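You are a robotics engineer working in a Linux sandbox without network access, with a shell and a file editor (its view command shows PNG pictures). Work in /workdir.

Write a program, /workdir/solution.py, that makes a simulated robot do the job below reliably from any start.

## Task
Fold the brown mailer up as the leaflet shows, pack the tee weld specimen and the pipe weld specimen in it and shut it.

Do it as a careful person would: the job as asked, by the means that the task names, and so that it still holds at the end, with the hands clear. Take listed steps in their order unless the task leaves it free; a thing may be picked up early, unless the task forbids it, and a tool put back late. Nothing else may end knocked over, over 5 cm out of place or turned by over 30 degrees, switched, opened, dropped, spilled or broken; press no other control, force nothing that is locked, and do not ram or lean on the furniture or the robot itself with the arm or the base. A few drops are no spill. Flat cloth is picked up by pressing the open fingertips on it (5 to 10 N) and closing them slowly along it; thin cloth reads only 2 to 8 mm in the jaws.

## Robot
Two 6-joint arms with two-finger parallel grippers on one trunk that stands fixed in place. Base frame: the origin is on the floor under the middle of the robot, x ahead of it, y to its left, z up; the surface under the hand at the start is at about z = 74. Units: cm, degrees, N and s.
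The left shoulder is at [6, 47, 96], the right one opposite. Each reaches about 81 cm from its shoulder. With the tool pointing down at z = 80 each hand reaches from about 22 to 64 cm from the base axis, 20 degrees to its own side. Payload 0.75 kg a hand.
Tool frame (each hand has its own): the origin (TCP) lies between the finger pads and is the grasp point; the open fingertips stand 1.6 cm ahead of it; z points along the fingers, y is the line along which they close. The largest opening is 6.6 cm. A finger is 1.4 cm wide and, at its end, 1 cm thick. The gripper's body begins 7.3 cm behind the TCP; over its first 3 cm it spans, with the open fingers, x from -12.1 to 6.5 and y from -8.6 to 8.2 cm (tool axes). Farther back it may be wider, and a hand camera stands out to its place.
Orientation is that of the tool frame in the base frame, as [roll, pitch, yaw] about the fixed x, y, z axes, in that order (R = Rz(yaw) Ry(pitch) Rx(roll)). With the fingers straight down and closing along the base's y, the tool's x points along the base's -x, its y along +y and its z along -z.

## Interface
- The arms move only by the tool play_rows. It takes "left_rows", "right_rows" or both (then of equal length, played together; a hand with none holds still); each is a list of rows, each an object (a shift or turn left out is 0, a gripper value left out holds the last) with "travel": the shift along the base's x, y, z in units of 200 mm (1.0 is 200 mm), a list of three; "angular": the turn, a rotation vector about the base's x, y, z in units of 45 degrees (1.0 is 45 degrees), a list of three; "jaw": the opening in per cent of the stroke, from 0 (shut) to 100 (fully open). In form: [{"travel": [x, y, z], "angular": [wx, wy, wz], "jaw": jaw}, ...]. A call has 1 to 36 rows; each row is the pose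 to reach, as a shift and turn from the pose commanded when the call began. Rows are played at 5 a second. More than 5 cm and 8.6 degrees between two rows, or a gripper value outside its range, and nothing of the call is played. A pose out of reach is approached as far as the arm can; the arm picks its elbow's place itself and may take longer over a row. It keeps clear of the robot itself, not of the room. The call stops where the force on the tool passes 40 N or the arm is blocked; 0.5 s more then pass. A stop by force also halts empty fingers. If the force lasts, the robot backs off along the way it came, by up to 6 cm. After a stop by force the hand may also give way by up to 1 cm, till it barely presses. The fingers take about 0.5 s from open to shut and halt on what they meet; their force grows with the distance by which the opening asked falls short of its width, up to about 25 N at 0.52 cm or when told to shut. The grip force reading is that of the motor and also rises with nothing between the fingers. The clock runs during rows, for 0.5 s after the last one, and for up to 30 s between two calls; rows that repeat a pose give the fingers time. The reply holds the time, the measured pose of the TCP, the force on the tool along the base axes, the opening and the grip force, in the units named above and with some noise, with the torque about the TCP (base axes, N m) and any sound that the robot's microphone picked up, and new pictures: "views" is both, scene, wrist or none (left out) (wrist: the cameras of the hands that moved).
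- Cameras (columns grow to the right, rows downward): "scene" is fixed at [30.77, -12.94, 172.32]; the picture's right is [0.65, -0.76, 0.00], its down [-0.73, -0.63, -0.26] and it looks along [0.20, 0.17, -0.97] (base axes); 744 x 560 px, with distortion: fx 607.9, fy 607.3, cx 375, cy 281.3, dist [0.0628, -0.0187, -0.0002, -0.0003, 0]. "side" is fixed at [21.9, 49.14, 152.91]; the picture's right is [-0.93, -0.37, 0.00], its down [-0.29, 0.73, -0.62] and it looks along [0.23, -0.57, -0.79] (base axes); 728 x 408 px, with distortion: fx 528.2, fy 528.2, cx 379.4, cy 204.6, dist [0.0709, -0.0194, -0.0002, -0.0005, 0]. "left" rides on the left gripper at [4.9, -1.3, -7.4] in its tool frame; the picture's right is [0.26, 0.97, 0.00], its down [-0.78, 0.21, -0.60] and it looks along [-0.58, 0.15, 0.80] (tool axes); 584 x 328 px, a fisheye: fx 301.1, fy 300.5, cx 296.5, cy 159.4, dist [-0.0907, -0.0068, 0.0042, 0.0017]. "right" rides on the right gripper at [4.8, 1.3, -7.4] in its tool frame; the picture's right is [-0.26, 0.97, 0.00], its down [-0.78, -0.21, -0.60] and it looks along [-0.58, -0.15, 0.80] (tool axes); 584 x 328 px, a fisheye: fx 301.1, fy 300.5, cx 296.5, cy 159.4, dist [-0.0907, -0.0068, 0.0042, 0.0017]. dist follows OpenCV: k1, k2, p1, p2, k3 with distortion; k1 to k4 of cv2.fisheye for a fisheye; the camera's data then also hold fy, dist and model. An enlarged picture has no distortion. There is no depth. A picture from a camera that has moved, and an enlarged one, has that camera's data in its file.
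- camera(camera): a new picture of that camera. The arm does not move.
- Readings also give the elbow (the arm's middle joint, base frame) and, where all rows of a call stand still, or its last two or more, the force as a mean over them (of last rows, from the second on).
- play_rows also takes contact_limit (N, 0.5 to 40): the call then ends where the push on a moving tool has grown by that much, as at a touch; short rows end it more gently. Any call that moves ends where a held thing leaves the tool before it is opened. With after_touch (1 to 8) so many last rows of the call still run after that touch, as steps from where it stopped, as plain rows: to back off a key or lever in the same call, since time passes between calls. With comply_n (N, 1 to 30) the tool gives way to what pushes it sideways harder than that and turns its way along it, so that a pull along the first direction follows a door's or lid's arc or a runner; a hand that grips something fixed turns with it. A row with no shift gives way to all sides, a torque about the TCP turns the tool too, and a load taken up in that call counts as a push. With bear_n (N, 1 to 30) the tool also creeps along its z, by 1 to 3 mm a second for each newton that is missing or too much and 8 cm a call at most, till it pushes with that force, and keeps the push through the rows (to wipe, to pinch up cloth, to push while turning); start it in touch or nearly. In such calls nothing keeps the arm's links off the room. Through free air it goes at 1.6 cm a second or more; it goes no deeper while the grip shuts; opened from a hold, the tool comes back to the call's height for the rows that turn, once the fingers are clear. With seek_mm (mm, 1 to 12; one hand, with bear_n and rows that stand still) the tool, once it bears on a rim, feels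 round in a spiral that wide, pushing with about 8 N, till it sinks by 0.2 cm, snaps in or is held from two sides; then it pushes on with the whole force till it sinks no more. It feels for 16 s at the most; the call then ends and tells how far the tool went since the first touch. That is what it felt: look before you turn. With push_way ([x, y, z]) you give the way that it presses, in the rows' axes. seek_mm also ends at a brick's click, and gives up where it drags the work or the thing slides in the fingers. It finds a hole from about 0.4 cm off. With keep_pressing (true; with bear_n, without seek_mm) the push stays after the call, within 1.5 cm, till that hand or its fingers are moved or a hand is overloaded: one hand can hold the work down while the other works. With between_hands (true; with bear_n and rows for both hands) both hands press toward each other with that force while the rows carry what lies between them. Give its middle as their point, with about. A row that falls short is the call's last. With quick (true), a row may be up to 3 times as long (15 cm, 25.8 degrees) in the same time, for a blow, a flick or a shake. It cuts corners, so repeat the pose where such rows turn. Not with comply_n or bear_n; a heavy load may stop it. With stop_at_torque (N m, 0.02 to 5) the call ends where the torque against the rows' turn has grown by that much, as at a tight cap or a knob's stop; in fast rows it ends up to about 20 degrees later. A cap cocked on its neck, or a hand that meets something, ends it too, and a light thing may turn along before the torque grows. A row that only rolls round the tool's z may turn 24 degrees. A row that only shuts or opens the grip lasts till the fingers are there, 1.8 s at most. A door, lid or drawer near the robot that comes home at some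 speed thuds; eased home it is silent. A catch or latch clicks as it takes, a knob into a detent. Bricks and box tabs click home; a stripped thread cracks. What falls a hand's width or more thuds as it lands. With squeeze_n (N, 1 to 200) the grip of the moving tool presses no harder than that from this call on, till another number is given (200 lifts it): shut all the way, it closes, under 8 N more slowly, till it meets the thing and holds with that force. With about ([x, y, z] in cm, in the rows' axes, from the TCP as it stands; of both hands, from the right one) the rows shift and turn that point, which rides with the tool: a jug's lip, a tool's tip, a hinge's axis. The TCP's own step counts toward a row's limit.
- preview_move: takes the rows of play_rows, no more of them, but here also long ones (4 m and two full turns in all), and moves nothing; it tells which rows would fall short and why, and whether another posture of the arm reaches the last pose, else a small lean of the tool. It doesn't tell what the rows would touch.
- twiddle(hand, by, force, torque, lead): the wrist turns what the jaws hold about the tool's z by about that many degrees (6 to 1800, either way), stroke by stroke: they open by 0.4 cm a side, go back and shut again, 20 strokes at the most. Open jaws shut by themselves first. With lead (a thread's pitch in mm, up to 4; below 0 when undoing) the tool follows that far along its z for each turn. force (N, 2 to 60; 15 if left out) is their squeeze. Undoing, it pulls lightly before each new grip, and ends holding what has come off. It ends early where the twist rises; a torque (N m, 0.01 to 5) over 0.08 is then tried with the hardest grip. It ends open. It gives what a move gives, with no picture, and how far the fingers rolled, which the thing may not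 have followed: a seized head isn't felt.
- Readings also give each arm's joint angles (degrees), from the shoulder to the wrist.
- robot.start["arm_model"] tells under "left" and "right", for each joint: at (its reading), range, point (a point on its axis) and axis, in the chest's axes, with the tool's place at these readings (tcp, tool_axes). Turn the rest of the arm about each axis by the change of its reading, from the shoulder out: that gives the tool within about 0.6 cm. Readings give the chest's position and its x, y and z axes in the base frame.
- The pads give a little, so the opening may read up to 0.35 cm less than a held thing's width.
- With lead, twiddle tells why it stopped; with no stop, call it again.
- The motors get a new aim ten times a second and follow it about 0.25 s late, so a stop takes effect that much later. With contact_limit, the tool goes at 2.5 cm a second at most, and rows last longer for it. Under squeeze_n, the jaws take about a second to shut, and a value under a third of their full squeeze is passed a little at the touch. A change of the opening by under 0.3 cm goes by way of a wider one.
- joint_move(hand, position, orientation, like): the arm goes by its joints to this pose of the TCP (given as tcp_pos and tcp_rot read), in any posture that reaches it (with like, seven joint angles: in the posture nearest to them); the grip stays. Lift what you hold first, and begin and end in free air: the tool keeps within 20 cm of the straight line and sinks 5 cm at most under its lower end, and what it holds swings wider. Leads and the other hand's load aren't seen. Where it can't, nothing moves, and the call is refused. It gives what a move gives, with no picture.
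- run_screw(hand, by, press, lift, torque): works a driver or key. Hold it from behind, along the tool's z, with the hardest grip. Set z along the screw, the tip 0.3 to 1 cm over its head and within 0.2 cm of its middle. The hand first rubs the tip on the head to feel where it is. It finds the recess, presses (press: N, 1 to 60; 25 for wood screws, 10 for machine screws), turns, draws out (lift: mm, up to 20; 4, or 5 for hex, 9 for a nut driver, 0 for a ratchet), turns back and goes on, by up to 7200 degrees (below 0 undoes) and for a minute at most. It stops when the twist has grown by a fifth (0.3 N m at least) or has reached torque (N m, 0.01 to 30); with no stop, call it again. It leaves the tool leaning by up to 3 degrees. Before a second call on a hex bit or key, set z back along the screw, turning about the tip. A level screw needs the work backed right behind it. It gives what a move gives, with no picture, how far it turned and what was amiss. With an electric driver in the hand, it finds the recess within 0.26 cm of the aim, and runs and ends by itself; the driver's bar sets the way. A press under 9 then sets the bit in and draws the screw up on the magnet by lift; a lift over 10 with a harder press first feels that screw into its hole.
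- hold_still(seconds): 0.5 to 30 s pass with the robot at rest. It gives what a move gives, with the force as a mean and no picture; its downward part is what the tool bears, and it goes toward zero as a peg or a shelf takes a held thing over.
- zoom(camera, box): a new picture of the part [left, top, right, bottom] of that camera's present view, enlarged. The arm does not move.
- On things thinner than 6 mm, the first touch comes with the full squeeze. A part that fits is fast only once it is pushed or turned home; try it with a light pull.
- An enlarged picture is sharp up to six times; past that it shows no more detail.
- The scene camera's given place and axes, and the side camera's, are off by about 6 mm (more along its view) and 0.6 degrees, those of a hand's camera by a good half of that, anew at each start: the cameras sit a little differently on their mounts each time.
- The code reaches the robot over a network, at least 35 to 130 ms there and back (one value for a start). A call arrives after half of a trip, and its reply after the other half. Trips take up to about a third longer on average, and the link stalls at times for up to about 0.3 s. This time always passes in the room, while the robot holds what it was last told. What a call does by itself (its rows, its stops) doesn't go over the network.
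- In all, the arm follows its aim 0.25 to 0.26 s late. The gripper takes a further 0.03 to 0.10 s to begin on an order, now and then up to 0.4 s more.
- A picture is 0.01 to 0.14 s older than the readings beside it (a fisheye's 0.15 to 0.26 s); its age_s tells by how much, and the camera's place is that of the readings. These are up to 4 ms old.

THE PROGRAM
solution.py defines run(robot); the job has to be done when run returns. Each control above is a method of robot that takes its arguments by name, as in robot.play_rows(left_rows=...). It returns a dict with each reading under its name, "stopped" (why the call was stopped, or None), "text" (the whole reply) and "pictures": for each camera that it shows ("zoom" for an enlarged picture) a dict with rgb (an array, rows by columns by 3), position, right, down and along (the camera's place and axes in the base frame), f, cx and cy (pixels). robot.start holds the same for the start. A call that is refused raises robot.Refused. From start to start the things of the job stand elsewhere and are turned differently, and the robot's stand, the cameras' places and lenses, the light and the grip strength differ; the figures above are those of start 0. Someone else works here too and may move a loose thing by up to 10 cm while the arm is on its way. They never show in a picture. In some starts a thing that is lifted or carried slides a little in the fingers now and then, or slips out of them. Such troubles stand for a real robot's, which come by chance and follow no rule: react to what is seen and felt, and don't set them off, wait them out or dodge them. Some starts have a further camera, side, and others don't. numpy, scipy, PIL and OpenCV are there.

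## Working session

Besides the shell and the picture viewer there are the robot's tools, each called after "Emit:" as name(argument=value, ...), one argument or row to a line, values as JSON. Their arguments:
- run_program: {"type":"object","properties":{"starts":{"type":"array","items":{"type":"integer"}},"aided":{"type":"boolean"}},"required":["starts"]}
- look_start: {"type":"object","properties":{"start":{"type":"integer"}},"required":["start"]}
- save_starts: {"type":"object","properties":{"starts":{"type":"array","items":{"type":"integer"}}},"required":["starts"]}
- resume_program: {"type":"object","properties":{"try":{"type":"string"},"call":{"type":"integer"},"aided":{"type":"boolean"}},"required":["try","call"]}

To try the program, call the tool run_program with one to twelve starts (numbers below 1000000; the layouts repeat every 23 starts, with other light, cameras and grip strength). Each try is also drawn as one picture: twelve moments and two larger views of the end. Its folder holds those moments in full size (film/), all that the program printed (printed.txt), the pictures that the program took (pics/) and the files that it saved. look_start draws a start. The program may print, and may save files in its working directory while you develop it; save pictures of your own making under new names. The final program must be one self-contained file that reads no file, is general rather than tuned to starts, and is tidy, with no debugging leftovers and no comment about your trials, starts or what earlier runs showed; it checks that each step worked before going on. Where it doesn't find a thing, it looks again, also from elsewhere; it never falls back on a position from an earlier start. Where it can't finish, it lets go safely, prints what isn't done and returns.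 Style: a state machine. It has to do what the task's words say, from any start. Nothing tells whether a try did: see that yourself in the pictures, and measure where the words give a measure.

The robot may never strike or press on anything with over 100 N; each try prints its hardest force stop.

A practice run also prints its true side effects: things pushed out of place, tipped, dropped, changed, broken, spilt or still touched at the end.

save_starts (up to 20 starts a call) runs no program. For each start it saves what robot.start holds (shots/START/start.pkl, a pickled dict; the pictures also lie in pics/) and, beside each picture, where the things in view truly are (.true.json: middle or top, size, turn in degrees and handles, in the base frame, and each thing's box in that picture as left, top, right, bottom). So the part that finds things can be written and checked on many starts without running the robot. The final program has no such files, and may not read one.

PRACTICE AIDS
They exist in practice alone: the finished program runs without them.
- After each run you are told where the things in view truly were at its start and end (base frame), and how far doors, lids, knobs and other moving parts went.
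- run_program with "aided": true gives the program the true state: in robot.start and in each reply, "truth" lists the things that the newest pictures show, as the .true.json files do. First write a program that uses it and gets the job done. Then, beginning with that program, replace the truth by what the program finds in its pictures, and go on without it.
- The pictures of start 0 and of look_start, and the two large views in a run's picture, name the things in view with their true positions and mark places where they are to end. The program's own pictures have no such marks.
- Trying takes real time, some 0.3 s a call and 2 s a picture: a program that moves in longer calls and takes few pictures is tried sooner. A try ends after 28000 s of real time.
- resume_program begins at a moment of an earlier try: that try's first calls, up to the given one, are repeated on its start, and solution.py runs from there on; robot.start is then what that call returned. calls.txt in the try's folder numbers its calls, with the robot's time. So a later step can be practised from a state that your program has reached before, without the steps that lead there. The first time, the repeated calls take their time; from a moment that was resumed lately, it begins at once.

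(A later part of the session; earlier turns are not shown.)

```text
truly, parts that move: brown mailer right wall top turns from 90 (shut) to 0 (open) degrees: -0 at the start, -0 to 99.4 on the way, 84.2 at the end; brown mailer right inner wall turns from 90 (shut) to 0 (open) degrees: -0 at the start, -0 to 109.8 on the way, 95.1 at the end; brown mailer right outer wall turns from 90 (shut) to 0 (open) degrees: -0 at the start, -0 to 90.4 on the way, 89.6 at the end; brown mailer right back ear turns from 90 (shut) to 0 (open) degrees: 0 at the start, -36.5 to 146.6 on the way, 89.5 at the end; brown mailer right front ear turns from 90 (shut) to 0 (open) degrees: -0 at the start, -43.2 to 152.8 on the way, 89.4 at the end; brown mailer right lid wing turns from 90 (shut) to 0 (open) degrees: 0 at the start, -17.2 to 167.4 on the way, 98.9 at the end; brown mailer back wall turns from 90 (shut) to 0 (open) degrees: -0 at the start, -0 to 150 on the way, 91.1 at the end; brown mailer left outer wall turns from 90 (shut) to 0 (open) degrees: -0 at the start, -0.2 to 90.4 on the way, 89.5 at the end

start 202: the program ran to its end; ended at 1249 s after 561 calls; force stops 0; side effects: none; picture: runs/075_start202/film.png
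truly, at the start (base frame, cm): brown mailer middle [37.6, -4.7, 74.1], turned -118.0 degrees; tee weld specimen middle [63.3, -26.2, 74.8], turned -124.0 degrees; brown mailer inside top [38.0, -4.9, 74.3], turned -118.0 degrees; pipe weld specimen middle [61.0, 14.7, 74.8], turned -105.0 degrees; brown mailer right outer wall middle [31.9, -15.6, 74.1], turned to -0.0 degrees (shut 90.0, open 0.0); brown mailer right wall top middle [30.4, -18.5, 74.1], turned to -0.0 degrees (shut 90.0, open 0.0); brown mailer right inner wall middle [28.9, -21.4, 74.1], turned to -0.0 degrees (shut 90.0, open 0.0); brown mailer right front ear middle [25.4, -11.0, 74.1], turned to -0.0 degrees (shut 90.0, open 0.0); brown mailer right back ear middle [39.5, -18.4, 74.1], turned to 0.0 degrees (shut 90.0, open 0.0); brown mailer front wall middle [30.5, -1.0, 74.1], turned to 0.0 degrees (shut 90.0, open 0.0); brown mailer back wall middle [44.8, -8.5, 74.1], turned to -0.0 degrees (shut 90.0, open 0.0); brown mailer right lid wing middle [47.1, -21.3, 74.1], turned to 0.0 degrees (shut 90.0, open 0.0); brown mailer lid middle [51.8, -12.2, 74.1], turned to -0.0 degrees (shut 90.0, open 0.0); brown mailer left outer wall middle [43.3, 6.2, 74.1], turned to -0.0 degrees (shut 90.0, open 0.0); brown mailer left front ear middle [35.8, 8.9, 74.1], turned to -0.0 degrees (shut 90.0, open 0.0); brown mailer left back ear middle [49.9, 1.6, 74.1], turned to 0.0 degrees (shut 90.0, open 0.0)
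truly, at the end (base frame, cm): brown mailer middle [37.4, 0.0, 74.1], turned -88.0 degrees; tee weld specimen middle [37.2, -3.3, 75.1], turned -179.0 degrees; brown mailer inside top [37.8, 0.0, 74.3], turned -88.0 degrees; pipe weld specimen middle [36.6, 3.4, 75.1], turned -118.0 degrees; brown mailer left wall top middle [37.1, 9.0, 80.1], turned to 83.7 degrees (shut 90.0, open 0.0); brown mailer right wall top middle [37.7, -9.0, 80.1], turned to 83.1 degrees (shut 90.0, open 0.0); brown mailer left front ear middle [34.2, 8.9, 77.0], turned to 89.4 degrees (shut 90.0, open 0.0); brown mailer left outer wall middle [37.1, 9.4, 77.1], turned to 89.6 degrees (shut 90.0, open 0.0); brown mailer left inner wall middle [37.1, 8.6, 77.3], turned to 95.5 degrees (shut 90.0, open 0.0); brown mailer left lid wing middle [37.2, 7.9, 77.7], turned to 97.5 degrees (shut 90.0, open 0.0); brown mailer right front ear middle [34.7, -9.1, 77.0], turned to 89.4 degrees (shut 90.0, open 0.0); brown mailer right outer wall middle [37.7, -9.3, 77.1], turned to 89.6 degrees (shut 90.0, open 0.0); brown mailer left back ear middle [39.9, 9.1, 76.9], turned to 89.5 degrees (shut 90.0, open 0.0); brown mailer right inner wall middle [37.7, -8.6, 77.3], turned to 96.2 degrees (shut 90.0, open 0.0); brown mailer right lid wing middle [37.7, -7.8, 77.7], turned to 99.9 degrees (shut 90.0, open 0.0); brown mailer right back ear middle [40.5, -8.9, 76.9], turned to 89.5 degrees (shut 90.0, open 0.0)
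truly, parts that move: brown mailer right outer wall turns from 90 (shut) to 0 (open) degrees: -0 at the start, -0.1 to 90.4 on the way, 89.6 at the end; brown mailer right wall top turns from 90 (shut) to 0 (open) degrees: -0 at the start, -0 to 99.3 on the way, 83.1 at the end; brown mailer right inner wall turns from 90 (shut) to 0 (open) degrees: -0 at the start, -0 to 110.7 on the way, 96.2 at the end; brown mailer right front ear turns from 90 (shut) to 0 (open) degrees: -0 at the start, -38.9 to 153.6 on the way, 89.4 at the end; brown mailer right back ear turns from 90 (shut) to 0 (open) degrees: 0 at the start, -31.7 to 148.3 on the way, 89.5 at the end; brown mailer front wall turns from 90 (shut) to 0 (open) degrees: 0 at the start, 0 to 151.1 on the way, 89.2 at the end; brown mailer back wall turns from 90 (shut) to 0 (open) degrees: -0 at the start, -0 to 149.1 on the way, 91.3 at the end; brown mailer right lid wing turns from 90 (shut) to 0 (open) degrees: 0 at the start, -16.3 to 168.8 on the way, 99.9 at the end

start 209: the program ran to its end; ended at 1114 s after 493 calls; force stops 0; side effects: none; picture: runs/075_start209/film.png
truly, at the start (base frame, cm): brown mailer middle [29.4, -6.2, 74.1], turned -89.0 degrees; tee weld specimen middle [41.7, -25.7, 74.8], turned 108.0 degrees; brown mailer inside top [29.8, -6.2, 74.3], turned -89.0 degrees; pipe weld specimen middle [51.2, 15.7, 74.8], turned -28.0 degrees; brown mailer right back ear middle [37.4, -17.4, 74.1], turned to 0.0 degrees (shut 90.0, open 0.0); brown mailer right lid wing middle [45.5, -16.4, 74.1], turned to 0.0 degrees (shut 90.0, open 0.0); brown mailer left back ear middle [37.2, 5.1, 74.1], turned to 0.0 degrees (shut 90.0, open 0.0); brown mailer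 left wall top middle [29.2, 9.4, 74.1], turned to -0.0 degrees (shut 90.0, open 0.0); brown mailer right wall top middle [29.5, -21.8, 74.1], turned to -0.0 degrees (shut 90.0, open 0.0); brown mailer left outer wall middle [29.3, 6.1, 74.1], turned to -0.0 degrees (shut 90.0, open 0.0); brown mailer right inner wall middle [29.5, -25.0, 74.1], turned to -0.0 degrees (shut 90.0, open 0.0); brown mailer left inner wall middle [29.2, 12.6, 74.1], turned to -0.0 degrees (shut 90.0, open 0.0); brown mailer right outer wall middle [29.5, -18.5, 74.1], turned to -0.0 degrees (shut 90.0, open 0.0); brown mailer left lid wing middle [45.3, 4.3, 74.1], turned to 0.0 degrees (shut 90.0, open 0.0); brown mailer left front ear middle [21.3, 5.0, 74.1], turned to -0.0 degrees (shut 90.0, open 0.0); brown mailer back wall middle [37.5, -6.1, 74.1], turned to -0.0 degrees (shut 90.0, open 0.0)
truly, at the end (base frame, cm): brown mailer middle [38.2, 0.0, 74.1], turned -90.0 degrees; tee weld specimen middle [36.7, -3.3, 75.1], turned -91.0 degrees; brown mailer inside top [38.6, 0.0, 74.3], turned -90.0 degrees; pipe weld specimen middle [36.9, 3.3, 75.1], turned -45.0 degrees; brown mailer left wall top middle [38.1, 9.1, 80.1], turned to 83.1 degrees (shut 90.0, open 0.0); brown mailer right wall top middle [38.2, -9.0, 80.1], turned to 83.8 degrees (shut 90.0, open 0.0); brown mailer left front ear middle [35.2, 9.0, 77.0], turned to 89.4 degrees (shut 90.0, open 0.0); brown mailer left outer wall middle [38.1, 9.4, 77.1], turned to 89.6 degrees (shut 90.0, open 0.0); brown mailer right outer wall middle [38.2, -9.3, 77.1], turned to 89.6 degrees (shut 90.0, open 0.0); brown mailer left inner wall middle [38.1, 8.7, 77.3], turned to 96.1 degrees (shut 90.0, open 0.0); brown mailer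 left lid wing middle [38.2, 8.0, 77.7], turned to 95.4 degrees (shut 90.0, open 0.0); brown mailer right inner wall middle [38.2, -8.6, 77.3], turned to 95.5 degrees (shut 90.0, open 0.0); brown mailer right lid wing middle [38.3, -8.1, 77.7], turned to 92.7 degrees (shut 90.0, open 0.0); brown mailer left back ear middle [41.0, 9.1, 76.9], turned to 89.5 degrees (shut 90.0, open 0.0); brown mailer right back ear middle [41.0, -9.0, 76.9], turned to 89.5 degrees (shut 90.0, open 0.0); brown mailer lid middle [38.2, 0.0, 79.8], turned to 91.3 degrees (shut 90.0, open 0.0)
truly, parts that move: brown mailer right back ear turns from 90 (shut) to 0 (open) degrees: 0 at the start, -28.5 to 146 on the way, 89.5 at the end; brown mailer right lid wing turns from 90 (shut) to 0 (open) degrees: 0 at the start, -14.5 to 157.2 on the way, 92.7 at the end; brown mailer left back ear turns from 90 (shut) to 0 (open) degrees: 0 at the start, -28.5 to 140.7 on the way, 89.5 at the end; brown mailer left wall top turns from 90 (shut) to 0 (open) degrees: -0 at the start, -0.9 to 98.2 on the way, 83.1 at the end; brown mailer right wall top turns from 90 (shut) to 0 (open) degrees: -0 at the start, -0 to 98.3 on the way, 83.8 at the end; brown mailer left outer wall turns from 90 (shut) to 0 (open) degrees: -0 at the start, -0.1 to 90.2 on the way, 89.6 at the end; brown mailer right inner wall turns from 90 (shut) to 0 (open) degrees: -0 at the start, -0 to 111 on the way, 95.5 at the end; brown mailer left inner wall turns from 90 (shut) to 0 (open) degrees: -0 at the start, -0 to 110.7 on the way, 96.1 at the end

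start 231: the program ran to its end; ended at 1171 s after 505 calls; force stops 0; side effects: none; picture: runs/075_start231/film.png
truly, at the start (base frame, cm): brown mailer middle [26.6, -9.0, 74.1], turned -60.0 degrees; tee weld specimen middle [42.5, -25.8, 74.8], turned -11.0 degrees; brown mailer inside top [26.9, -8.8, 74.3], turned -60.0 degrees; pipe weld specimen middle [40.9, 13.0, 74.8], turned -50.0 degrees; brown mailer left lid wing middle [35.2, 8.0, 74.1], turned to 0.0 degrees (shut 90.0, open 0.0); brown mailer lid middle [40.4, -0.9, 74.1], turned to -0.0 degrees (shut 90.0, open 0.0); brown mailer left back ear middle [27.8, 4.7, 74.1], turned to 0.0 degrees (shut 90.0, open 0.0); brown mailer back wall middle [33.6, -4.9, 74.1], turned to -0.0 degrees (shut 90.0, open 0.0); brown mailer tuck flap middle [46.9, 2.9, 74.1], turned to -0.0 degrees (shut 90.0, open 0.0); brown mailer left outer wall middle [20.4, 1.6, 74.1], turned to -0.0 degrees (shut 90.0, open 0.0); brown mailer left wall top middle [18.7, 4.4, 74.1], turned to -0.0 degrees (shut 90.0, open 0.0); brown mailer right lid wing middle [45.7, -9.9, 74.1], turned to 0.0 degrees (shut 90.0, open 0.0); brown mailer left inner wall middle [17.1, 7.2, 74.1], turned to -0.0 degrees (shut 90.0, open 0.0); brown mailer right back ear middle [39.1, -14.7, 74.1], turned to 0.0 degrees (shut 90.0, open 0.0); brown mailer right inner wall middle [36.1, -25.3, 74.1], turned to -0.0 degrees (shut 90.0, open 0.0); brown mailer right wall top middle [34.4, -22.5, 74.1], turned to -0.0 degrees (shut 90.0, open 0.0)
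truly, at the end (base frame, cm): brown mailer middle [37.4, 0.4, 74.1], turned -91.0 degrees; tee weld specimen middle [36.5, -3.0, 75.1], turned -92.0 degrees; brown mailer inside top [37.8, 0.4, 74.3], turned -91.0 degrees; pipe weld specimen middle [36.9, 3.7, 75.1], turned -67.0 degrees; brown mailer left wall top middle [37.6, 9.4, 80.1], turned to 84.8 degrees (shut 90.0, open 0.0); brown mailer right wall top middle [37.2, -8.6, 80.1], turned to 85.0 degrees (shut 90.0, open 0.0); brown mailer left outer wall middle [37.6, 9.8, 77.1], turned to 89.5 degrees (shut 90.0, open 0.0); brown mailer right front ear middle [34.3, -8.5, 77.0], turned to 89.4 degrees (shut 90.0, open 0.0); brown mailer right outer wall middle [37.2, -8.9, 77.1], turned to 89.5 degrees (shut 90.0, open 0.0); brown mailer left inner wall middle [37.6, 9.0, 77.2], turned to 94.5 degrees (shut 90.0, open 0.0); brown mailer left lid wing middle [37.7, 8.2, 77.7], turned to 101.0 degrees (shut 90.0, open 0.0); brown mailer right inner wall middle [37.2, -8.2, 77.2], turned to 94.3 degrees (shut 90.0, open 0.0); brown mailer right lid wing middle [37.3, -7.7, 77.7], turned to 92.6 degrees (shut 90.0, open 0.0); brown mailer left back ear middle [40.4, 9.4, 76.9], turned to 89.5 degrees (shut 90.0, open 0.0); brown mailer right back ear middle [40.0, -8.7, 76.9], turned to 89.5 degrees (shut 90.0, open 0.0); brown mailer lid middle [37.4, 0.4, 79.8], turned to 91.4 degrees (shut 90.0, open 0.0)
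truly, parts that move: brown mailer left lid wing turns from 90 (shut) to 0 (open) degrees: 0 at the start, 0 to 170.7 on the way, 101 at the end; brown mailer lid turns from 90 (shut) to 0 (open) degrees: -0 at the start, -0.4 to 91.4 on the way, 91.4 at the end; brown mailer left back ear turns from 90 (shut) to 0 (open) degrees: 0 at the start, -27.8 to 146.3 on the way, 89.5 at the end; brown mailer back wall turns from 90 (shut) to 0 (open) degrees: -0 at the start, -0 to 148.2 on the way, 91.2 at the end; brown mailer tuck flap turns from 90 (shut) to 0 (open) degrees: -0 at the start, -0.9 to 115.4 on the way, 88.1 at the end; brown mailer left outer wall turns from 90 (shut) to 0 (open) degrees: -0 at the start, -0.1 to 90.2 on the way, 89.5 at the end; brown mailer left wall top turns from 90 (shut) to 0 (open) degrees: -0 at the start, -0.7 to 98.7 on the way, 84.8 at the end; brown mailer right lid wing turns from 90 (shut) to 0 (open) degrees: 0 at the start, -15.2 to 156.6 on the way, 92.6 at the end

start 232: the program ran to its end; ended at 1164 s after 499 calls; force stops 0; side effects: none; picture: runs/075_start232/film.png
truly, at the start (base frame, cm): brown mailer middle [29.4, -6.2, 74.1], turned -89.0 degrees; tee weld specimen middle [41.7, -25.7, 74.8], turned 108.0 degrees; brown mailer inside top [29.8, -6.2, 74.3], turned -89.0 degrees; pipe weld specimen middle [51.2, 15.7, 74.8], turned -28.0 degrees; brown mailer left outer wall middle [29.3, 6.1, 74.1], turned to -0.0 degrees (shut 90.0, open 0.0); brown mailer left wall top middle [29.2, 9.4, 74.1], turned to -0.0 degrees (shut 90.0, open 0.0); brown mailer left inner wall middle [29.2, 12.6, 74.1], turned to -0.0 degrees (shut 90.0, open 0.0); brown mailer left front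 ear middle [21.3, 5.0, 74.1], turned to -0.0 degrees (shut 90.0, open 0.0); brown mailer left back ear middle [37.2, 5.1, 74.1], turned to 0.0 degrees (shut 90.0, open 0.0); brown mailer right inner wall middle [29.5, -25.0, 74.1], turned to -0.0 degrees (shut 90.0, open 0.0); brown mailer right lid wing middle [45.5, -16.4, 74.1], turned to 0.0 degrees (shut 90.0, open 0.0); brown mailer right back ear middle [37.4, -17.4, 74.1], turned to 0.0 degrees (shut 90.0, open 0.0); brown mailer right wall top middle [29.5, -21.8, 74.1], turned to -0.0 degrees (shut 90.0, open 0.0); brown mailer front wall middle [21.3, -6.3, 74.1], turned to 0.0 degrees (shut 90.0, open 0.0); brown mailer right outer wall middle [29.5, -18.5, 74.1], turned to -0.0 degrees (shut 90.0, open 0.0); brown mailer back wall middle [37.5, -6.1, 74.1], turned to -0.0 degrees (shut 90.0, open 0.0)
truly, at the end (base frame, cm): brown mailer middle [37.6, 0.2, 74.1], turned -86.0 degrees; tee weld specimen middle [37.1, -3.1, 75.1], turned -86.0 degrees; brown mailer inside top [38.0, 0.3, 74.3], turned -86.0 degrees; pipe weld specimen middle [36.6, 3.4, 75.1], turned -39.0 degrees; brown mailer left wall top middle [37.1, 9.2, 80.1], turned to 83.6 degrees (shut 90.0, open 0.0); brown mailer right wall top middle [38.2, -8.8, 80.1], turned to 82.2 degrees (shut 90.0, open 0.0); brown mailer left front ear middle [34.1, 9.1, 77.0], turned to 89.4 degrees (shut 90.0, open 0.0); brown mailer left outer wall middle [37.1, 9.6, 77.1], turned to 89.6 degrees (shut 90.0, open 0.0); brown mailer left inner wall middle [37.1, 8.9, 77.3], turned to 95.7 degrees (shut 90.0, open 0.0); brown mailer left lid wing middle [37.3, 8.1, 77.7], turned to 98.2 degrees (shut 90.0, open 0.0); brown mailer left back ear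 middle [39.9, 9.4, 76.9], turned to 89.5 degrees (shut 90.0, open 0.0); brown mailer right front ear middle [35.3, -8.9, 77.0], turned to 89.4 degrees (shut 90.0, open 0.0); brown mailer right outer wall middle [38.2, -9.1, 77.1], turned to 89.6 degrees (shut 90.0, open 0.0); brown mailer right inner wall middle [38.2, -8.4, 77.3], turned to 97.1 degrees (shut 90.0, open 0.0); brown mailer right lid wing middle [38.3, -7.8, 77.7], turned to 92.7 degrees (shut 90.0, open 0.0); brown mailer right back ear middle [41.1, -8.6, 76.9], turned to 89.5 degrees (shut 90.0, open 0.0)
truly, parts that move: brown mailer left outer wall turns from 90 (shut) to 0 (open) degrees: -0 at the start, -0.1 to 90.4 on the way, 89.6 at the end; brown mailer left wall top turns from 90 (shut) to 0 (open) degrees: -0 at the start, -0.8 to 98 on the way, 83.6 at the end; brown mailer left inner wall turns from 90 (shut) to 0 (open) degrees: -0 at the start, -0 to 101.9 on the way, 95.7 at the end; brown mailer left front ear turns from 90 (shut) to 0 (open) degrees: -0 at the start, -42.6 to 159.7 on the way, 89.4 at the end; brown mailer left back ear turns from 90 (shut) to 0 (open) degrees: 0 at the start, -27.8 to 143.5 on the way, 89.5 at the end; brown mailer right inner wall turns from 90 (shut) to 0 (open) degrees: -0 at the start, -0 to 109.6 on the way, 97.1 at the end; brown mailer right lid wing turns from 90 (shut) to 0 (open) degrees: 0 at the start, -14.8 to 157.3 on the way, 92.7 at the end; brown mailer right back ear turns from 90 (shut) to 0 (open) degrees: 0 at the start, -27.8 to 150.3 on the way, 89.5 at the end

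start 29: the program ran to its end; ended at 1382 s after 602 calls; force stops 0; side effects: none; picture: runs/075_start29/film.png
truly, at the start (base frame, cm): brown mailer middle [35.2, -5.2, 74.1], turned -116.0 degrees; tee weld specimen middle [37.4, -36.9, 74.8], turned 137.0 degrees; brown mailer inside top [35.6, -5.4, 74.3], turned -116.0 degrees; pipe weld specimen middle [59.8, 18.1, 74.8], turned 57.0 degrees; brown mailer right lid wing middle [45.0, -21.6, 74.1], turned to 0.0 degrees (shut 90.0, open 0.0); brown mailer right back ear middle [37.3, -18.8, 74.1], turned to 0.0 degrees (shut 90.0, open 0.0); brown mailer tuck flap middle [56.3, -15.7, 74.1], turned to -0.0 degrees (shut 90.0, open 0.0); brown mailer lid middle [49.6, -12.3, 74.1], turned to -0.0 degrees (shut 90.0, open 0.0); brown mailer right inner wall middle [26.8, -22.0, 74.1], turned to 0.0 degrees (shut 90.0, open 0.0); brown mailer right wall top middle [28.3, -19.1, 74.1], turned to -0.0 degrees (shut 90.0, open 0.0); brown mailer back wall middle [42.5, -8.8, 74.1], turned to -0.0 degrees (shut 90.0, open 0.0); brown mailer right outer wall middle [29.7, -16.2, 74.1], turned to -0.0 degrees (shut 90.0, open 0.0); brown mailer left lid wing middle [54.2, -3.1, 74.1], turned to 0.0 degrees (shut 90.0, open 0.0); brown mailer right front ear middle [23.1, -11.7, 74.1], turned to -0.0 degrees (shut 90.0, open 0.0); brown mailer left back ear middle [47.3, 1.3, 74.1], turned to 0.0 degrees (shut 90.0, open 0.0); mailer leaflet middle [76.1, -5.0, 87.3], turned -95.0 degrees
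truly, at the end (base frame, cm): brown mailer middle [41.4, 3.9, 74.1], turned -61.0 degrees; tee weld specimen middle [41.1, -0.4, 75.1], turned -58.0 degrees; brown mailer inside top [41.8, 4.1, 74.3], turned -61.0 degrees; pipe weld specimen middle [38.1, 6.8, 75.1], turned 73.0 degrees; brown mailer left wall top middle [37.1, 11.9, 80.1], turned to 82.7 degrees (shut 90.0, open 0.0); brown mailer left back ear middle [39.7, 13.3, 77.0], turned to 89.4 degrees (shut 90.0, open 0.0); brown mailer left outer wall middle [37.0, 12.2, 77.1], turned to 89.6 degrees (shut 90.0, open 0.0); brown mailer left inner wall middle [37.3, 11.5, 77.3], turned to 96.6 degrees (shut 90.0, open 0.0); brown mailer left lid wing middle [38.0, 10.9, 77.7], turned to 101.6 degrees (shut 90.0, open 0.0); brown mailer right wall top middle [45.8, -4.0, 80.1], turned to 81.5 degrees (shut 90.0, open 0.0); brown mailer right front ear middle [43.3, -5.3, 76.9], turned to 89.5 degrees (shut 90.0, open 0.0); brown mailer left front ear middle [34.6, 10.5, 76.9], turned to 89.5 degrees (shut 90.0, open 0.0); brown mailer right outer wall middle [45.9, -4.3, 77.1], turned to 89.6 degrees (shut 90.0, open 0.0); brown mailer right inner wall middle [45.6, -3.6, 77.3], turned to 97.7 degrees (shut 90.0, open 0.0); brown mailer right lid wing middle [45.6, -3.0, 77.7], turned to 94.1 degrees (shut 90.0, open 0.0); brown mailer right back ear middle [48.3, -2.6, 77.0], turned to 89.4 degrees (shut 90.0, open 0.0)
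truly, parts that move: brown mailer right lid wing turns from 90 (shut) to 0 (open) degrees: 0 at the start, -15.6 to 159.9 on the way, 94.1 at the end; brown mailer right back ear turns from 90 (shut) to 0 (open) degrees: 0 at the start, -27.8 to 147.4 on the way, 89.4 at the end; brown mailer tuck flap turns from 90 (shut) to 0 (open) degrees: -0 at the start, -0 to 115.1 on the way, 85.7 at the end; brown mailer lid turns from 90 (shut) to 0 (open) degrees: -0 at the start, -0.5 to 100.4 on the way, 93.7 at the end; brown mailer right inner wall turns from 90 (shut) to 0 (open) degrees: 0 at the start, 0 to 110.3 on the way, 97.7 at the end; brown mailer right wall top turns from 90 (shut) to 0 (open) degrees: -0 at the start, -0 to 99 on the way, 81.5 at the end; brown mailer back wall turns from 90 (shut) to 0 (open) degrees: -0 at the start, -0 to 148.2 on the way, 89 at the end; brown mailer right outer wall turns from 90 (shut) to 0 (open) degrees: -0 at the start, -0.1 to 90.3 on the way, 89.6 at the end

start 215: the program ran to its end; ended at 1212 s after 535 calls; force stops 0; side effects: none; picture: runs/075_start215/film.png
truly, at the start (base frame, cm): brown mailer middle [38.0, -0.8, 74.1], turned -160.0 degrees; tee weld specimen middle [40.0, -31.9, 74.8], turned 20.0 degrees; brown mailer inside top [38.1, -1.2, 74.3], turned -160.0 degrees; pipe weld specimen middle [69.5, 18.9, 74.8], turned 9.0 degrees; brown mailer right lid wing middle [33.6, -19.4, 74.1], turned to 0.0 degrees (shut 90.0, open 0.0); brown mailer lid middle [43.4, -15.9, 74.1], turned to -0.0 degrees (shut 90.0, open 0.0); brown mailer tuck flap middle [45.9, -23.1, 74.1], turned to -0.0 degrees (shut 90.0, open 0.0); brown mailer right back ear middle [30.1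, -12.1, 74.1], turned to 0.0 degrees (shut 90.0, open 0.0); brown mailer back wall middle [40.7, -8.5, 74.1], turned to -0.0 degrees (shut 90.0, open 0.0); short square tube offcut middle [62.2, 87.7, 106.1], turned 135.0 degrees; brown mailer left lid wing middle [53.1, -12.5, 74.1], turned to 0.0 degrees (shut 90.0, open 0.0); brown mailer right outer wall middle [26.4, -5.0, 74.1], turned to -0.0 degrees (shut 90.0, open 0.0); brown mailer right wall top middle [23.3, -6.1, 74.1], turned to -0.0 degrees (shut 90.0, open 0.0); medium square tube offcut middle [60.1, 95.5, 107.1], turned 127.0 degrees; brown mailer right inner wall middle [20.3, -7.1, 74.1], turned to -0.0 degrees (shut 90.0, open 0.0); brown mailer left back ear middle [51.2, -4.5, 74.1], turned to 0.0 degrees (shut 90.0, open 0.0)
truly, at the end (base frame, cm): brown mailer middle [37.1, 1.0, 74.1], turned -86.0 degrees; tee weld specimen middle [36.3, -2.3, 75.1], turned -87.0 degrees; brown mailer inside top [37.5, 1.0, 74.3], turned -86.0 degrees; pipe weld specimen middle [36.5, 4.2, 75.1], turned -4.0 degrees; brown mailer left wall top middle [36.6, 10.0, 80.1], turned to 83.6 degrees (shut 90.0, open 0.0); brown mailer right wall top middle [37.7, -8.0, 80.1], turned to 82.1 degrees (shut 90.0, open 0.0); brown mailer left front ear middle [33.7, 9.8, 77.0], turned to 89.4 degrees (shut 90.0, open 0.0); brown mailer left outer wall middle [36.6, 10.3, 77.1], turned to 89.6 degrees (shut 90.0, open 0.0); brown mailer left inner wall middle [36.6, 9.6, 77.3], turned to 95.6 degrees (shut 90.0, open 0.0); brown mailer left lid wing middle [36.8, 8.9, 77.7], turned to 98.9 degrees (shut 90.0, open 0.0); brown mailer left back ear middle [39.4, 10.2, 76.9], turned to 89.5 degrees (shut 90.0, open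 0.0); brown mailer right front ear middle [34.8, -8.2, 77.0], turned to 89.4 degrees (shut 90.0, open 0.0); brown mailer right outer wall middle [37.7, -8.3, 77.1], turned to 89.6 degrees (shut 90.0, open 0.0); brown mailer right inner wall middle [37.7, -7.6, 77.3], turned to 97.1 degrees (shut 90.0, open 0.0); brown mailer right lid wing middle [37.7, -6.8, 77.7], turned to 100.7 degrees (shut 90.0, open 0.0); brown mailer right back ear middle [40.5, -7.8, 76.9], turned to 89.5 degrees (shut 90.0, open 0.0)
truly, parts that move: brown mailer right lid wing turns from 90 (shut) to 0 (open) degrees: 0 at the start, -17.4 to 170.4 on the way, 100.7 at the end; brown mailer lid turns from 90 (shut) to 0 (open) degrees: -0 at the start, -0.4 to 91.5 on the way, 91.5 at the end; brown mailer tuck flap turns from 90 (shut) to 0 (open) degrees: -0 at the start, -1 to 115.9 on the way, 88.1 at the end; brown mailer right back ear turns from 90 (shut) to 0 (open) degrees: 0 at the start, -28.7 to 145.6 on the way, 89.5 at the end; brown mailer back wall turns from 90 (shut) to 0 (open) degrees: -0 at the start, -0 to 148.4 on the way, 91.2 at the end; brown mailer left lid wing turns from 90 (shut) to 0 (open) degrees: 0 at the start, 0 to 167.3 on the way, 98.9 at the end; brown mailer right outer wall turns from 90 (shut) to 0 (open) degrees: -0 at the start, -0.1 to 90.4 on the way, 89.6 at the end; brown mailer right wall top turns from 90 (shut) to 0 (open) degrees: -0 at the start, -0 to 99 on the way, 82.1 at the end

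start 4: the program ran to its end; ended at 1096 s after 468 calls; force stops 0; side effects: none; picture: runs/075_start4/film.png
truly, at the start (base frame, cm): brown mailer middle [33.4, -2.2, 74.1], turned -75.0 degrees; tee weld specimen middle [51.6, -22.1, 74.8], turned 96.0 degrees; brown mailer inside top [33.7, -2.1, 74.3], turned -75.0 degrees; pipe weld specimen middle [53.9, 25.4, 74.8], turned 24.0 degrees; brown mailer right wall top middle [37.3, -17.2, 74.1], turned to -0.0 degrees (shut 90.0, open 0.0); brown mailer right inner wall middle [38.1, -20.3, 74.1], turned to -0.0 degrees (shut 90.0, open 0.0); brown mailer left outer wall middle [30.2, 9.7, 74.1], turned to -0.0 degrees (shut 90.0, open 0.0); brown mailer left wall top middle [29.4, 12.9, 74.1], turned to -0.0 degrees (shut 90.0, open 0.0); brown mailer left back ear middle [38.2, 10.7, 74.1], turned to 0.0 degrees (shut 90.0, open 0.0); brown mailer right outer wall middle [36.5, -14.1, 74.1], turned to -0.0 degrees (shut 90.0, open 0.0); brown mailer left inner wall middle [28.6, 16.0, 74.1], turned to -0.0 degrees (shut 90.0, open 0.0); brown mailer right front ear middle [28.5, -15.0, 74.1], turned to -0.0 degrees (shut 90.0, open 0.0); brown mailer right back ear middle [43.9, -11.0, 74.1], turned to 0.0 degrees (shut 90.0, open 0.0); brown mailer left front ear middle [22.8, 6.7, 74.1], turned to -0.0 degrees (shut 90.0, open 0.0); brown mailer left lid wing middle [46.3, 11.9, 74.1], turned to 0.0 degrees (shut 90.0, open 0.0); brown mailer back wall middle [41.2, -0.1, 74.1], turned to -0.0 degrees (shut 90.0, open 0.0)
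truly, at the end (base frame, cm): brown mailer middle [36.2, 0.2, 74.1], turned -88.0 degrees; tee weld specimen middle [36.3, -3.1, 75.1], turned 4.0 degrees; brown mailer inside top [36.6, 0.2, 74.3], turned -88.0 degrees; pipe weld specimen middle [35.3, 3.6, 75.1], turned 13.0 degrees; brown mailer left wall top middle [35.9, 9.2, 80.1], turned to 83.1 degrees (shut 90.0, open 0.0); brown mailer right wall top middle [36.5, -8.8, 80.1], turned to 82.5 degrees (shut 90.0, open 0.0); brown mailer left front ear middle [32.9, 9.1, 77.0], turned to 89.4 degrees (shut 90.0, open 0.0); brown mailer left outer wall middle [35.9, 9.5, 77.1], turned to 89.6 degrees (shut 90.0, open 0.0); brown mailer left inner wall middle [35.9, 8.8, 77.3], turned to 96.1 degrees (shut 90.0, open 0.0); brown mailer left lid wing middle [36.0, 8.4, 77.7], turned to 90.8 degrees (shut 90.0, open 0.0); brown mailer right front ear middle [33.5, -8.9, 77.0], turned to 89.4 degrees (shut 90.0, open 0.0); brown mailer left back ear middle [38.7, 9.3, 76.9], turned to 89.5 degrees (shut 90.0, open 0.0); brown mailer right outer wall middle [36.5, -9.1, 77.1], turned to 89.6 degrees (shut 90.0, open 0.0); brown mailer right inner wall middle [36.4, -8.4, 77.3], turned to 96.7 degrees (shut 90.0, open 0.0); brown mailer right lid wing middle [36.5, -8.0, 77.7], turned to 90.1 degrees (shut 90.0, open 0.0); brown mailer right back ear middle [39.3, -8.7, 76.9], turned to 89.5 degrees (shut 90.0, open 0.0)
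truly, parts that move: brown mailer right wall top turns from 90 (shut) to 0 (open) degrees: -0 at the start, -0 to 99.5 on the way, 82.5 at the end; brown mailer right inner wall turns from 90 (shut) to 0 (open) degrees: -0 at the start, -0 to 110.8 on the way, 96.7 at the end; brown mailer left outer wall turns from 90 (shut) to 0 (open) degrees: -0 at the start, -0.9 to 90.4 on the way, 89.6 at the end; brown mailer left wall top turns from 90 (shut) to 0 (open) degrees: -0 at the start, -0.8 to 98.9 on the way, 83.1 at the end; brown mailer left back ear turns from 90 (shut) to 0 (open) degrees: 0 at the start, -27.8 to 145.9 on the way, 89.5 at the end; brown mailer right outer wall turns from 90 (shut) to 0 (open) degrees: -0 at the start, -0.1 to 90.4 on the way, 89.6 at the end; brown mailer left inner wall turns from 90 (shut) to 0 (open) degrees: -0 at the start, -0 to 110 on the way, 96.1 at the end; brown mailer right front ear turns from 90 (shut) to 0 (open) degrees: -0 at the start, -39.7 to 147.8 on the way, 89.4 at the end

start 6: the program ran to its end; ended at 1209 s after 544 calls; force stops 0; side effects: none; picture: runs/075_start6/film.png
truly, at the start (base frame, cm): brown mailer middle [35.2, -5.2, 74.1], turned -116.0 degrees; tee weld specimen middle [37.4, -36.9, 74.8], turned 137.0 degrees; brown mailer inside top [35.6, -5.4, 74.3], turned -116.0 degrees; pipe weld specimen middle [59.8, 18.1, 74.8], turned 57.0 degrees; brown mailer left front ear middle [33.1, 8.4, 74.1], turned to -0.0 degrees (shut 90.0, open 0.0); brown mailer left outer wall middle [40.7, 5.8, 74.1], turned to -0.0 degrees (shut 90.0, open 0.0); brown mailer left wall top middle [42.2, 8.8, 74.1], turned to -0.0 degrees (shut 90.0, open 0.0); brown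 mailer front wall middle [28.0, -1.6, 74.1], turned to 0.0 degrees (shut 90.0, open 0.0); brown mailer left inner wall middle [43.6, 11.6, 74.1], turned to -0.0 degrees (shut 90.0, open 0.0); brown mailer left back ear middle [47.3, 1.3, 74.1], turned to 0.0 degrees (shut 90.0, open 0.0); brown mailer back wall middle [42.5, -8.8, 74.1], turned to -0.0 degrees (shut 90.0, open 0.0); brown mailer right outer wall middle [29.7, -16.2, 74.1], turned to -0.0 degrees (shut 90.0, open 0.0); brown mailer right wall top middle [28.3, -19.1, 74.1], turned to -0.0 degrees (shut 90.0, open 0.0); brown mailer right inner wall middle [26.8, -22.0, 74.1], turned to 0.0 degrees (shut 90.0, open 0.0); brown mailer right back ear middle [37.3, -18.8, 74.1], turned to 0.0 degrees (shut 90.0, open 0.0); brown mailer right front ear middle [23.1, -11.7, 74.1], turned to -0.0 degrees (shut 90.0, open 0.0)
truly, at the end (base frame, cm): brown mailer middle [36.4, 0.9, 74.1], turned -87.0 degrees; tee weld specimen middle [35.3, -2.3, 75.1], turned -89.0 degrees; brown mailer inside top [36.8, 1.0, 74.3], turned -87.0 degrees; pipe weld specimen middle [35.7, 4.0, 75.1], turned 46.0 degrees; brown mailer left wall top middle [35.9, 10.0, 80.1], turned to 82.9 degrees (shut 90.0, open 0.0); brown mailer right wall top middle [36.9, -8.1, 80.1], turned to 80.8 degrees (shut 90.0, open 0.0); brown mailer left front ear middle [33.0, 9.8, 77.0], turned to 89.4 degrees (shut 90.0, open 0.0); brown mailer left outer wall middle [35.9, 10.3, 77.1], turned to 89.6 degrees (shut 90.0, open 0.0); brown mailer left inner wall middle [36.0, 9.6, 77.3], turned to 96.4 degrees (shut 90.0, open 0.0); brown mailer left lid wing middle [36.1, 8.7, 77.7], turned to 101.4 degrees (shut 90.0, open 0.0); brown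 mailer left back ear middle [38.8, 10.1, 76.9], turned to 89.5 degrees (shut 90.0, open 0.0); brown mailer right front ear middle [33.9, -8.2, 77.0], turned to 89.4 degrees (shut 90.0, open 0.0); brown mailer right outer wall middle [36.9, -8.4, 77.1], turned to 89.6 degrees (shut 90.0, open 0.0); brown mailer right inner wall middle [36.8, -7.7, 77.3], turned to 98.4 degrees (shut 90.0, open 0.0); brown mailer right lid wing middle [36.9, -7.3, 77.7], turned to 89.0 degrees (shut 90.0, open 0.0); brown mailer right back ear middle [39.7, -7.9, 76.9], turned to 89.5 degrees (shut 90.0, open 0.0)
truly, parts that move: brown mailer left front ear turns from 90 (shut) to 0 (open) degrees: -0 at the start, -36.1 to 150.7 on the way, 89.4 at the end; brown mailer left outer wall turns from 90 (shut) to 0 (open) degrees: -0 at the start, -0.1 to 90.4 on the way, 89.6 at the end; brown mailer left wall top turns from 90 (shut) to 0 (open) degrees: -0 at the start, -0.8 to 99.2 on the way, 82.9 at the end; brown mailer front wall turns from 90 (shut) to 0 (open) degrees: 0 at the start, 0 to 150.4 on the way, 89.2 at the end; brown mailer left inner wall turns from 90 (shut) to 0 (open) degrees: -0 at the start, -0 to 110.3 on the way, 96.4 at the end; brown mailer left back ear turns from 90 (shut) to 0 (open) degrees: 0 at the start, -32.6 to 145.6 on the way, 89.5 at the end; brown mailer back wall turns from 90 (shut) to 0 (open) degrees: -0 at the start, -0 to 149.3 on the way, 91.2 at the end; brown mailer right outer wall turns from 90 (shut) to 0 (open) degrees: -0 at the start, -0.1 to 90.3 on the way, 89.6 at the end

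start 249: the program ran to its end; ended at 1230 s after 554 calls; force stops 0; side effects: none; picture: runs/075_start249/film.png
truly, at the start (base frame, cm): brown mailer middle [30.4, -4.3, 74.1], turned -79.0 degrees; tee weld specimen middle [57.7, -27.1, 74.8], turned 175.0 degrees; brown mailer inside top [30.8, -4.3, 74.3], turned -79.0 degrees; pipe weld specimen middle [58.2, 26.0, 74.8], turned 164.0 degrees; brown mailer right outer wall middle [32.8, -16.4, 74.1], turned to -0.0 degrees (shut 90.0, open 0.0); brown mailer right wall top middle [33.4, -19.6, 74.1], turned to -0.0 degrees (shut 90.0, open 0.0); brown mailer right back ear middle [40.4, -13.9, 74.1], turned to 0.0 degrees (shut 90.0, open 0.0); brown mailer right inner wall middle [34.0, -22.8, 74.1], turned to -0.0 degrees (shut 90.0, open 0.0); brown mailer right front ear middle [24.8, -16.9, 74.1], turned to -0.0 degrees (shut 90.0, open 0.0); brown mailer left inner wall middle [26.8, 14.1, 74.1], turned to -0.0 degrees (shut 90.0, open 0.0); brown mailer left wall top middle [27.5, 11.0, 74.1], turned to -0.0 degrees (shut 90.0, open 0.0); brown mailer left back ear middle [36.1, 8.2, 74.1], turned to 0.0 degrees (shut 90.0, open 0.0); brown mailer left outer wall middle [28.1, 7.7, 74.1], turned to -0.0 degrees (shut 90.0, open 0.0); brown mailer back wall middle [38.4, -2.8, 74.1], turned to -0.0 degrees (shut 90.0, open 0.0); brown mailer front wall middle [22.5, -5.9, 74.1], turned to -0.0 degrees (shut 90.0, open 0.0); brown mailer left lid wing middle [44.2, 8.9, 74.1], turned to 0.0 degrees (shut 90.0, open 0.0)
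truly, at the end (base frame, cm): brown mailer middle [38.2, 0.2, 74.1], turned -91.0 degrees; tee weld specimen middle [38.4, -3.2, 75.1], turned 88.0 degrees; brown mailer inside top [38.6, 0.2, 74.3], turned -91.0 degrees; pipe weld specimen middle [37.5, 3.4, 75.1], turned 148.0 degrees; brown mailer left wall top middle [38.4, 9.2, 80.1], turned to 82.6 degrees (shut 90.0, open 0.0); brown mailer right wall top middle [38.0, -8.8, 80.1], turned to 81.7 degrees (shut 90.0, open 0.0); brown mailer left front ear middle [35.5, 9.3, 77.0], turned to 89.4 degrees (shut 90.0, open 0.0); brown mailer left outer wall middle [38.4, 9.5, 77.1], turned to 89.6 degrees (shut 90.0, open 0.0); brown mailer left inner wall middle [38.4, 8.8, 77.3], turned to 96.6 degrees (shut 90.0, open 0.0); brown mailer right front ear middle [35.1, -8.8, 77.0], turned to 89.4 degrees (shut 90.0, open 0.0); brown mailer left lid wing middle [38.5, 7.9, 77.7], turned to 101.9 degrees (shut 90.0, open 0.0); brown mailer right outer wall middle [38.0, -9.2, 77.1], turned to 89.6 degrees (shut 90.0, open 0.0); brown mailer right inner wall middle [38.0, -8.5, 77.3], turned to 97.5 degrees (shut 90.0, open 0.0); brown mailer right lid wing middle [38.1, -8.0, 77.7], turned to 89.3 degrees (shut 90.0, open 0.0); brown mailer left back ear middle [41.3, 9.1, 76.9], turned to 89.5 degrees (shut 90.0, open 0.0); brown mailer right back ear middle [40.8, -8.9, 76.9], turned to 89.5 degrees (shut 90.0, open 0.0)
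truly, parts that move: brown mailer right outer wall turns from 90 (shut) to 0 (open) degrees: -0 at the start, -0.1 to 90.3 on the way, 89.6 at the end; brown mailer right wall top turns from 90 (shut) to 0 (open) degrees: -0 at the start, -0 to 99 on the way, 81.7 at the end; brown mailer right back ear turns from 90 (shut) to 0 (open) degrees: 0 at the start, -34.3 to 145.8 on the way, 89.5 at the end; brown mailer right inner wall turns from 90 (shut) to 0 (open) degrees: -0 at the start, -0 to 109.6 on the way, 97.5 at the end; brown mailer right front ear turns from 90 (shut) to 0 (open) degrees: -0 at the start, -38.7 to 150.5 on the way, 89.4 at the end; brown mailer left inner wall turns from 90 (shut) to 0 (open) degrees: -0 at the start, -0 to 110.4 on the way, 96.6 at the end; brown mailer left wall top turns from 90 (shut) to 0 (open) degrees: -0 at the start, -0.8 to 99.2 on the way, 82.6 at the end; brown mailer left back ear turns from 90 (shut) to 0 (open) degrees: 0 at the start, -34.3 to 144.8 on the way, 89.5 at the end
```

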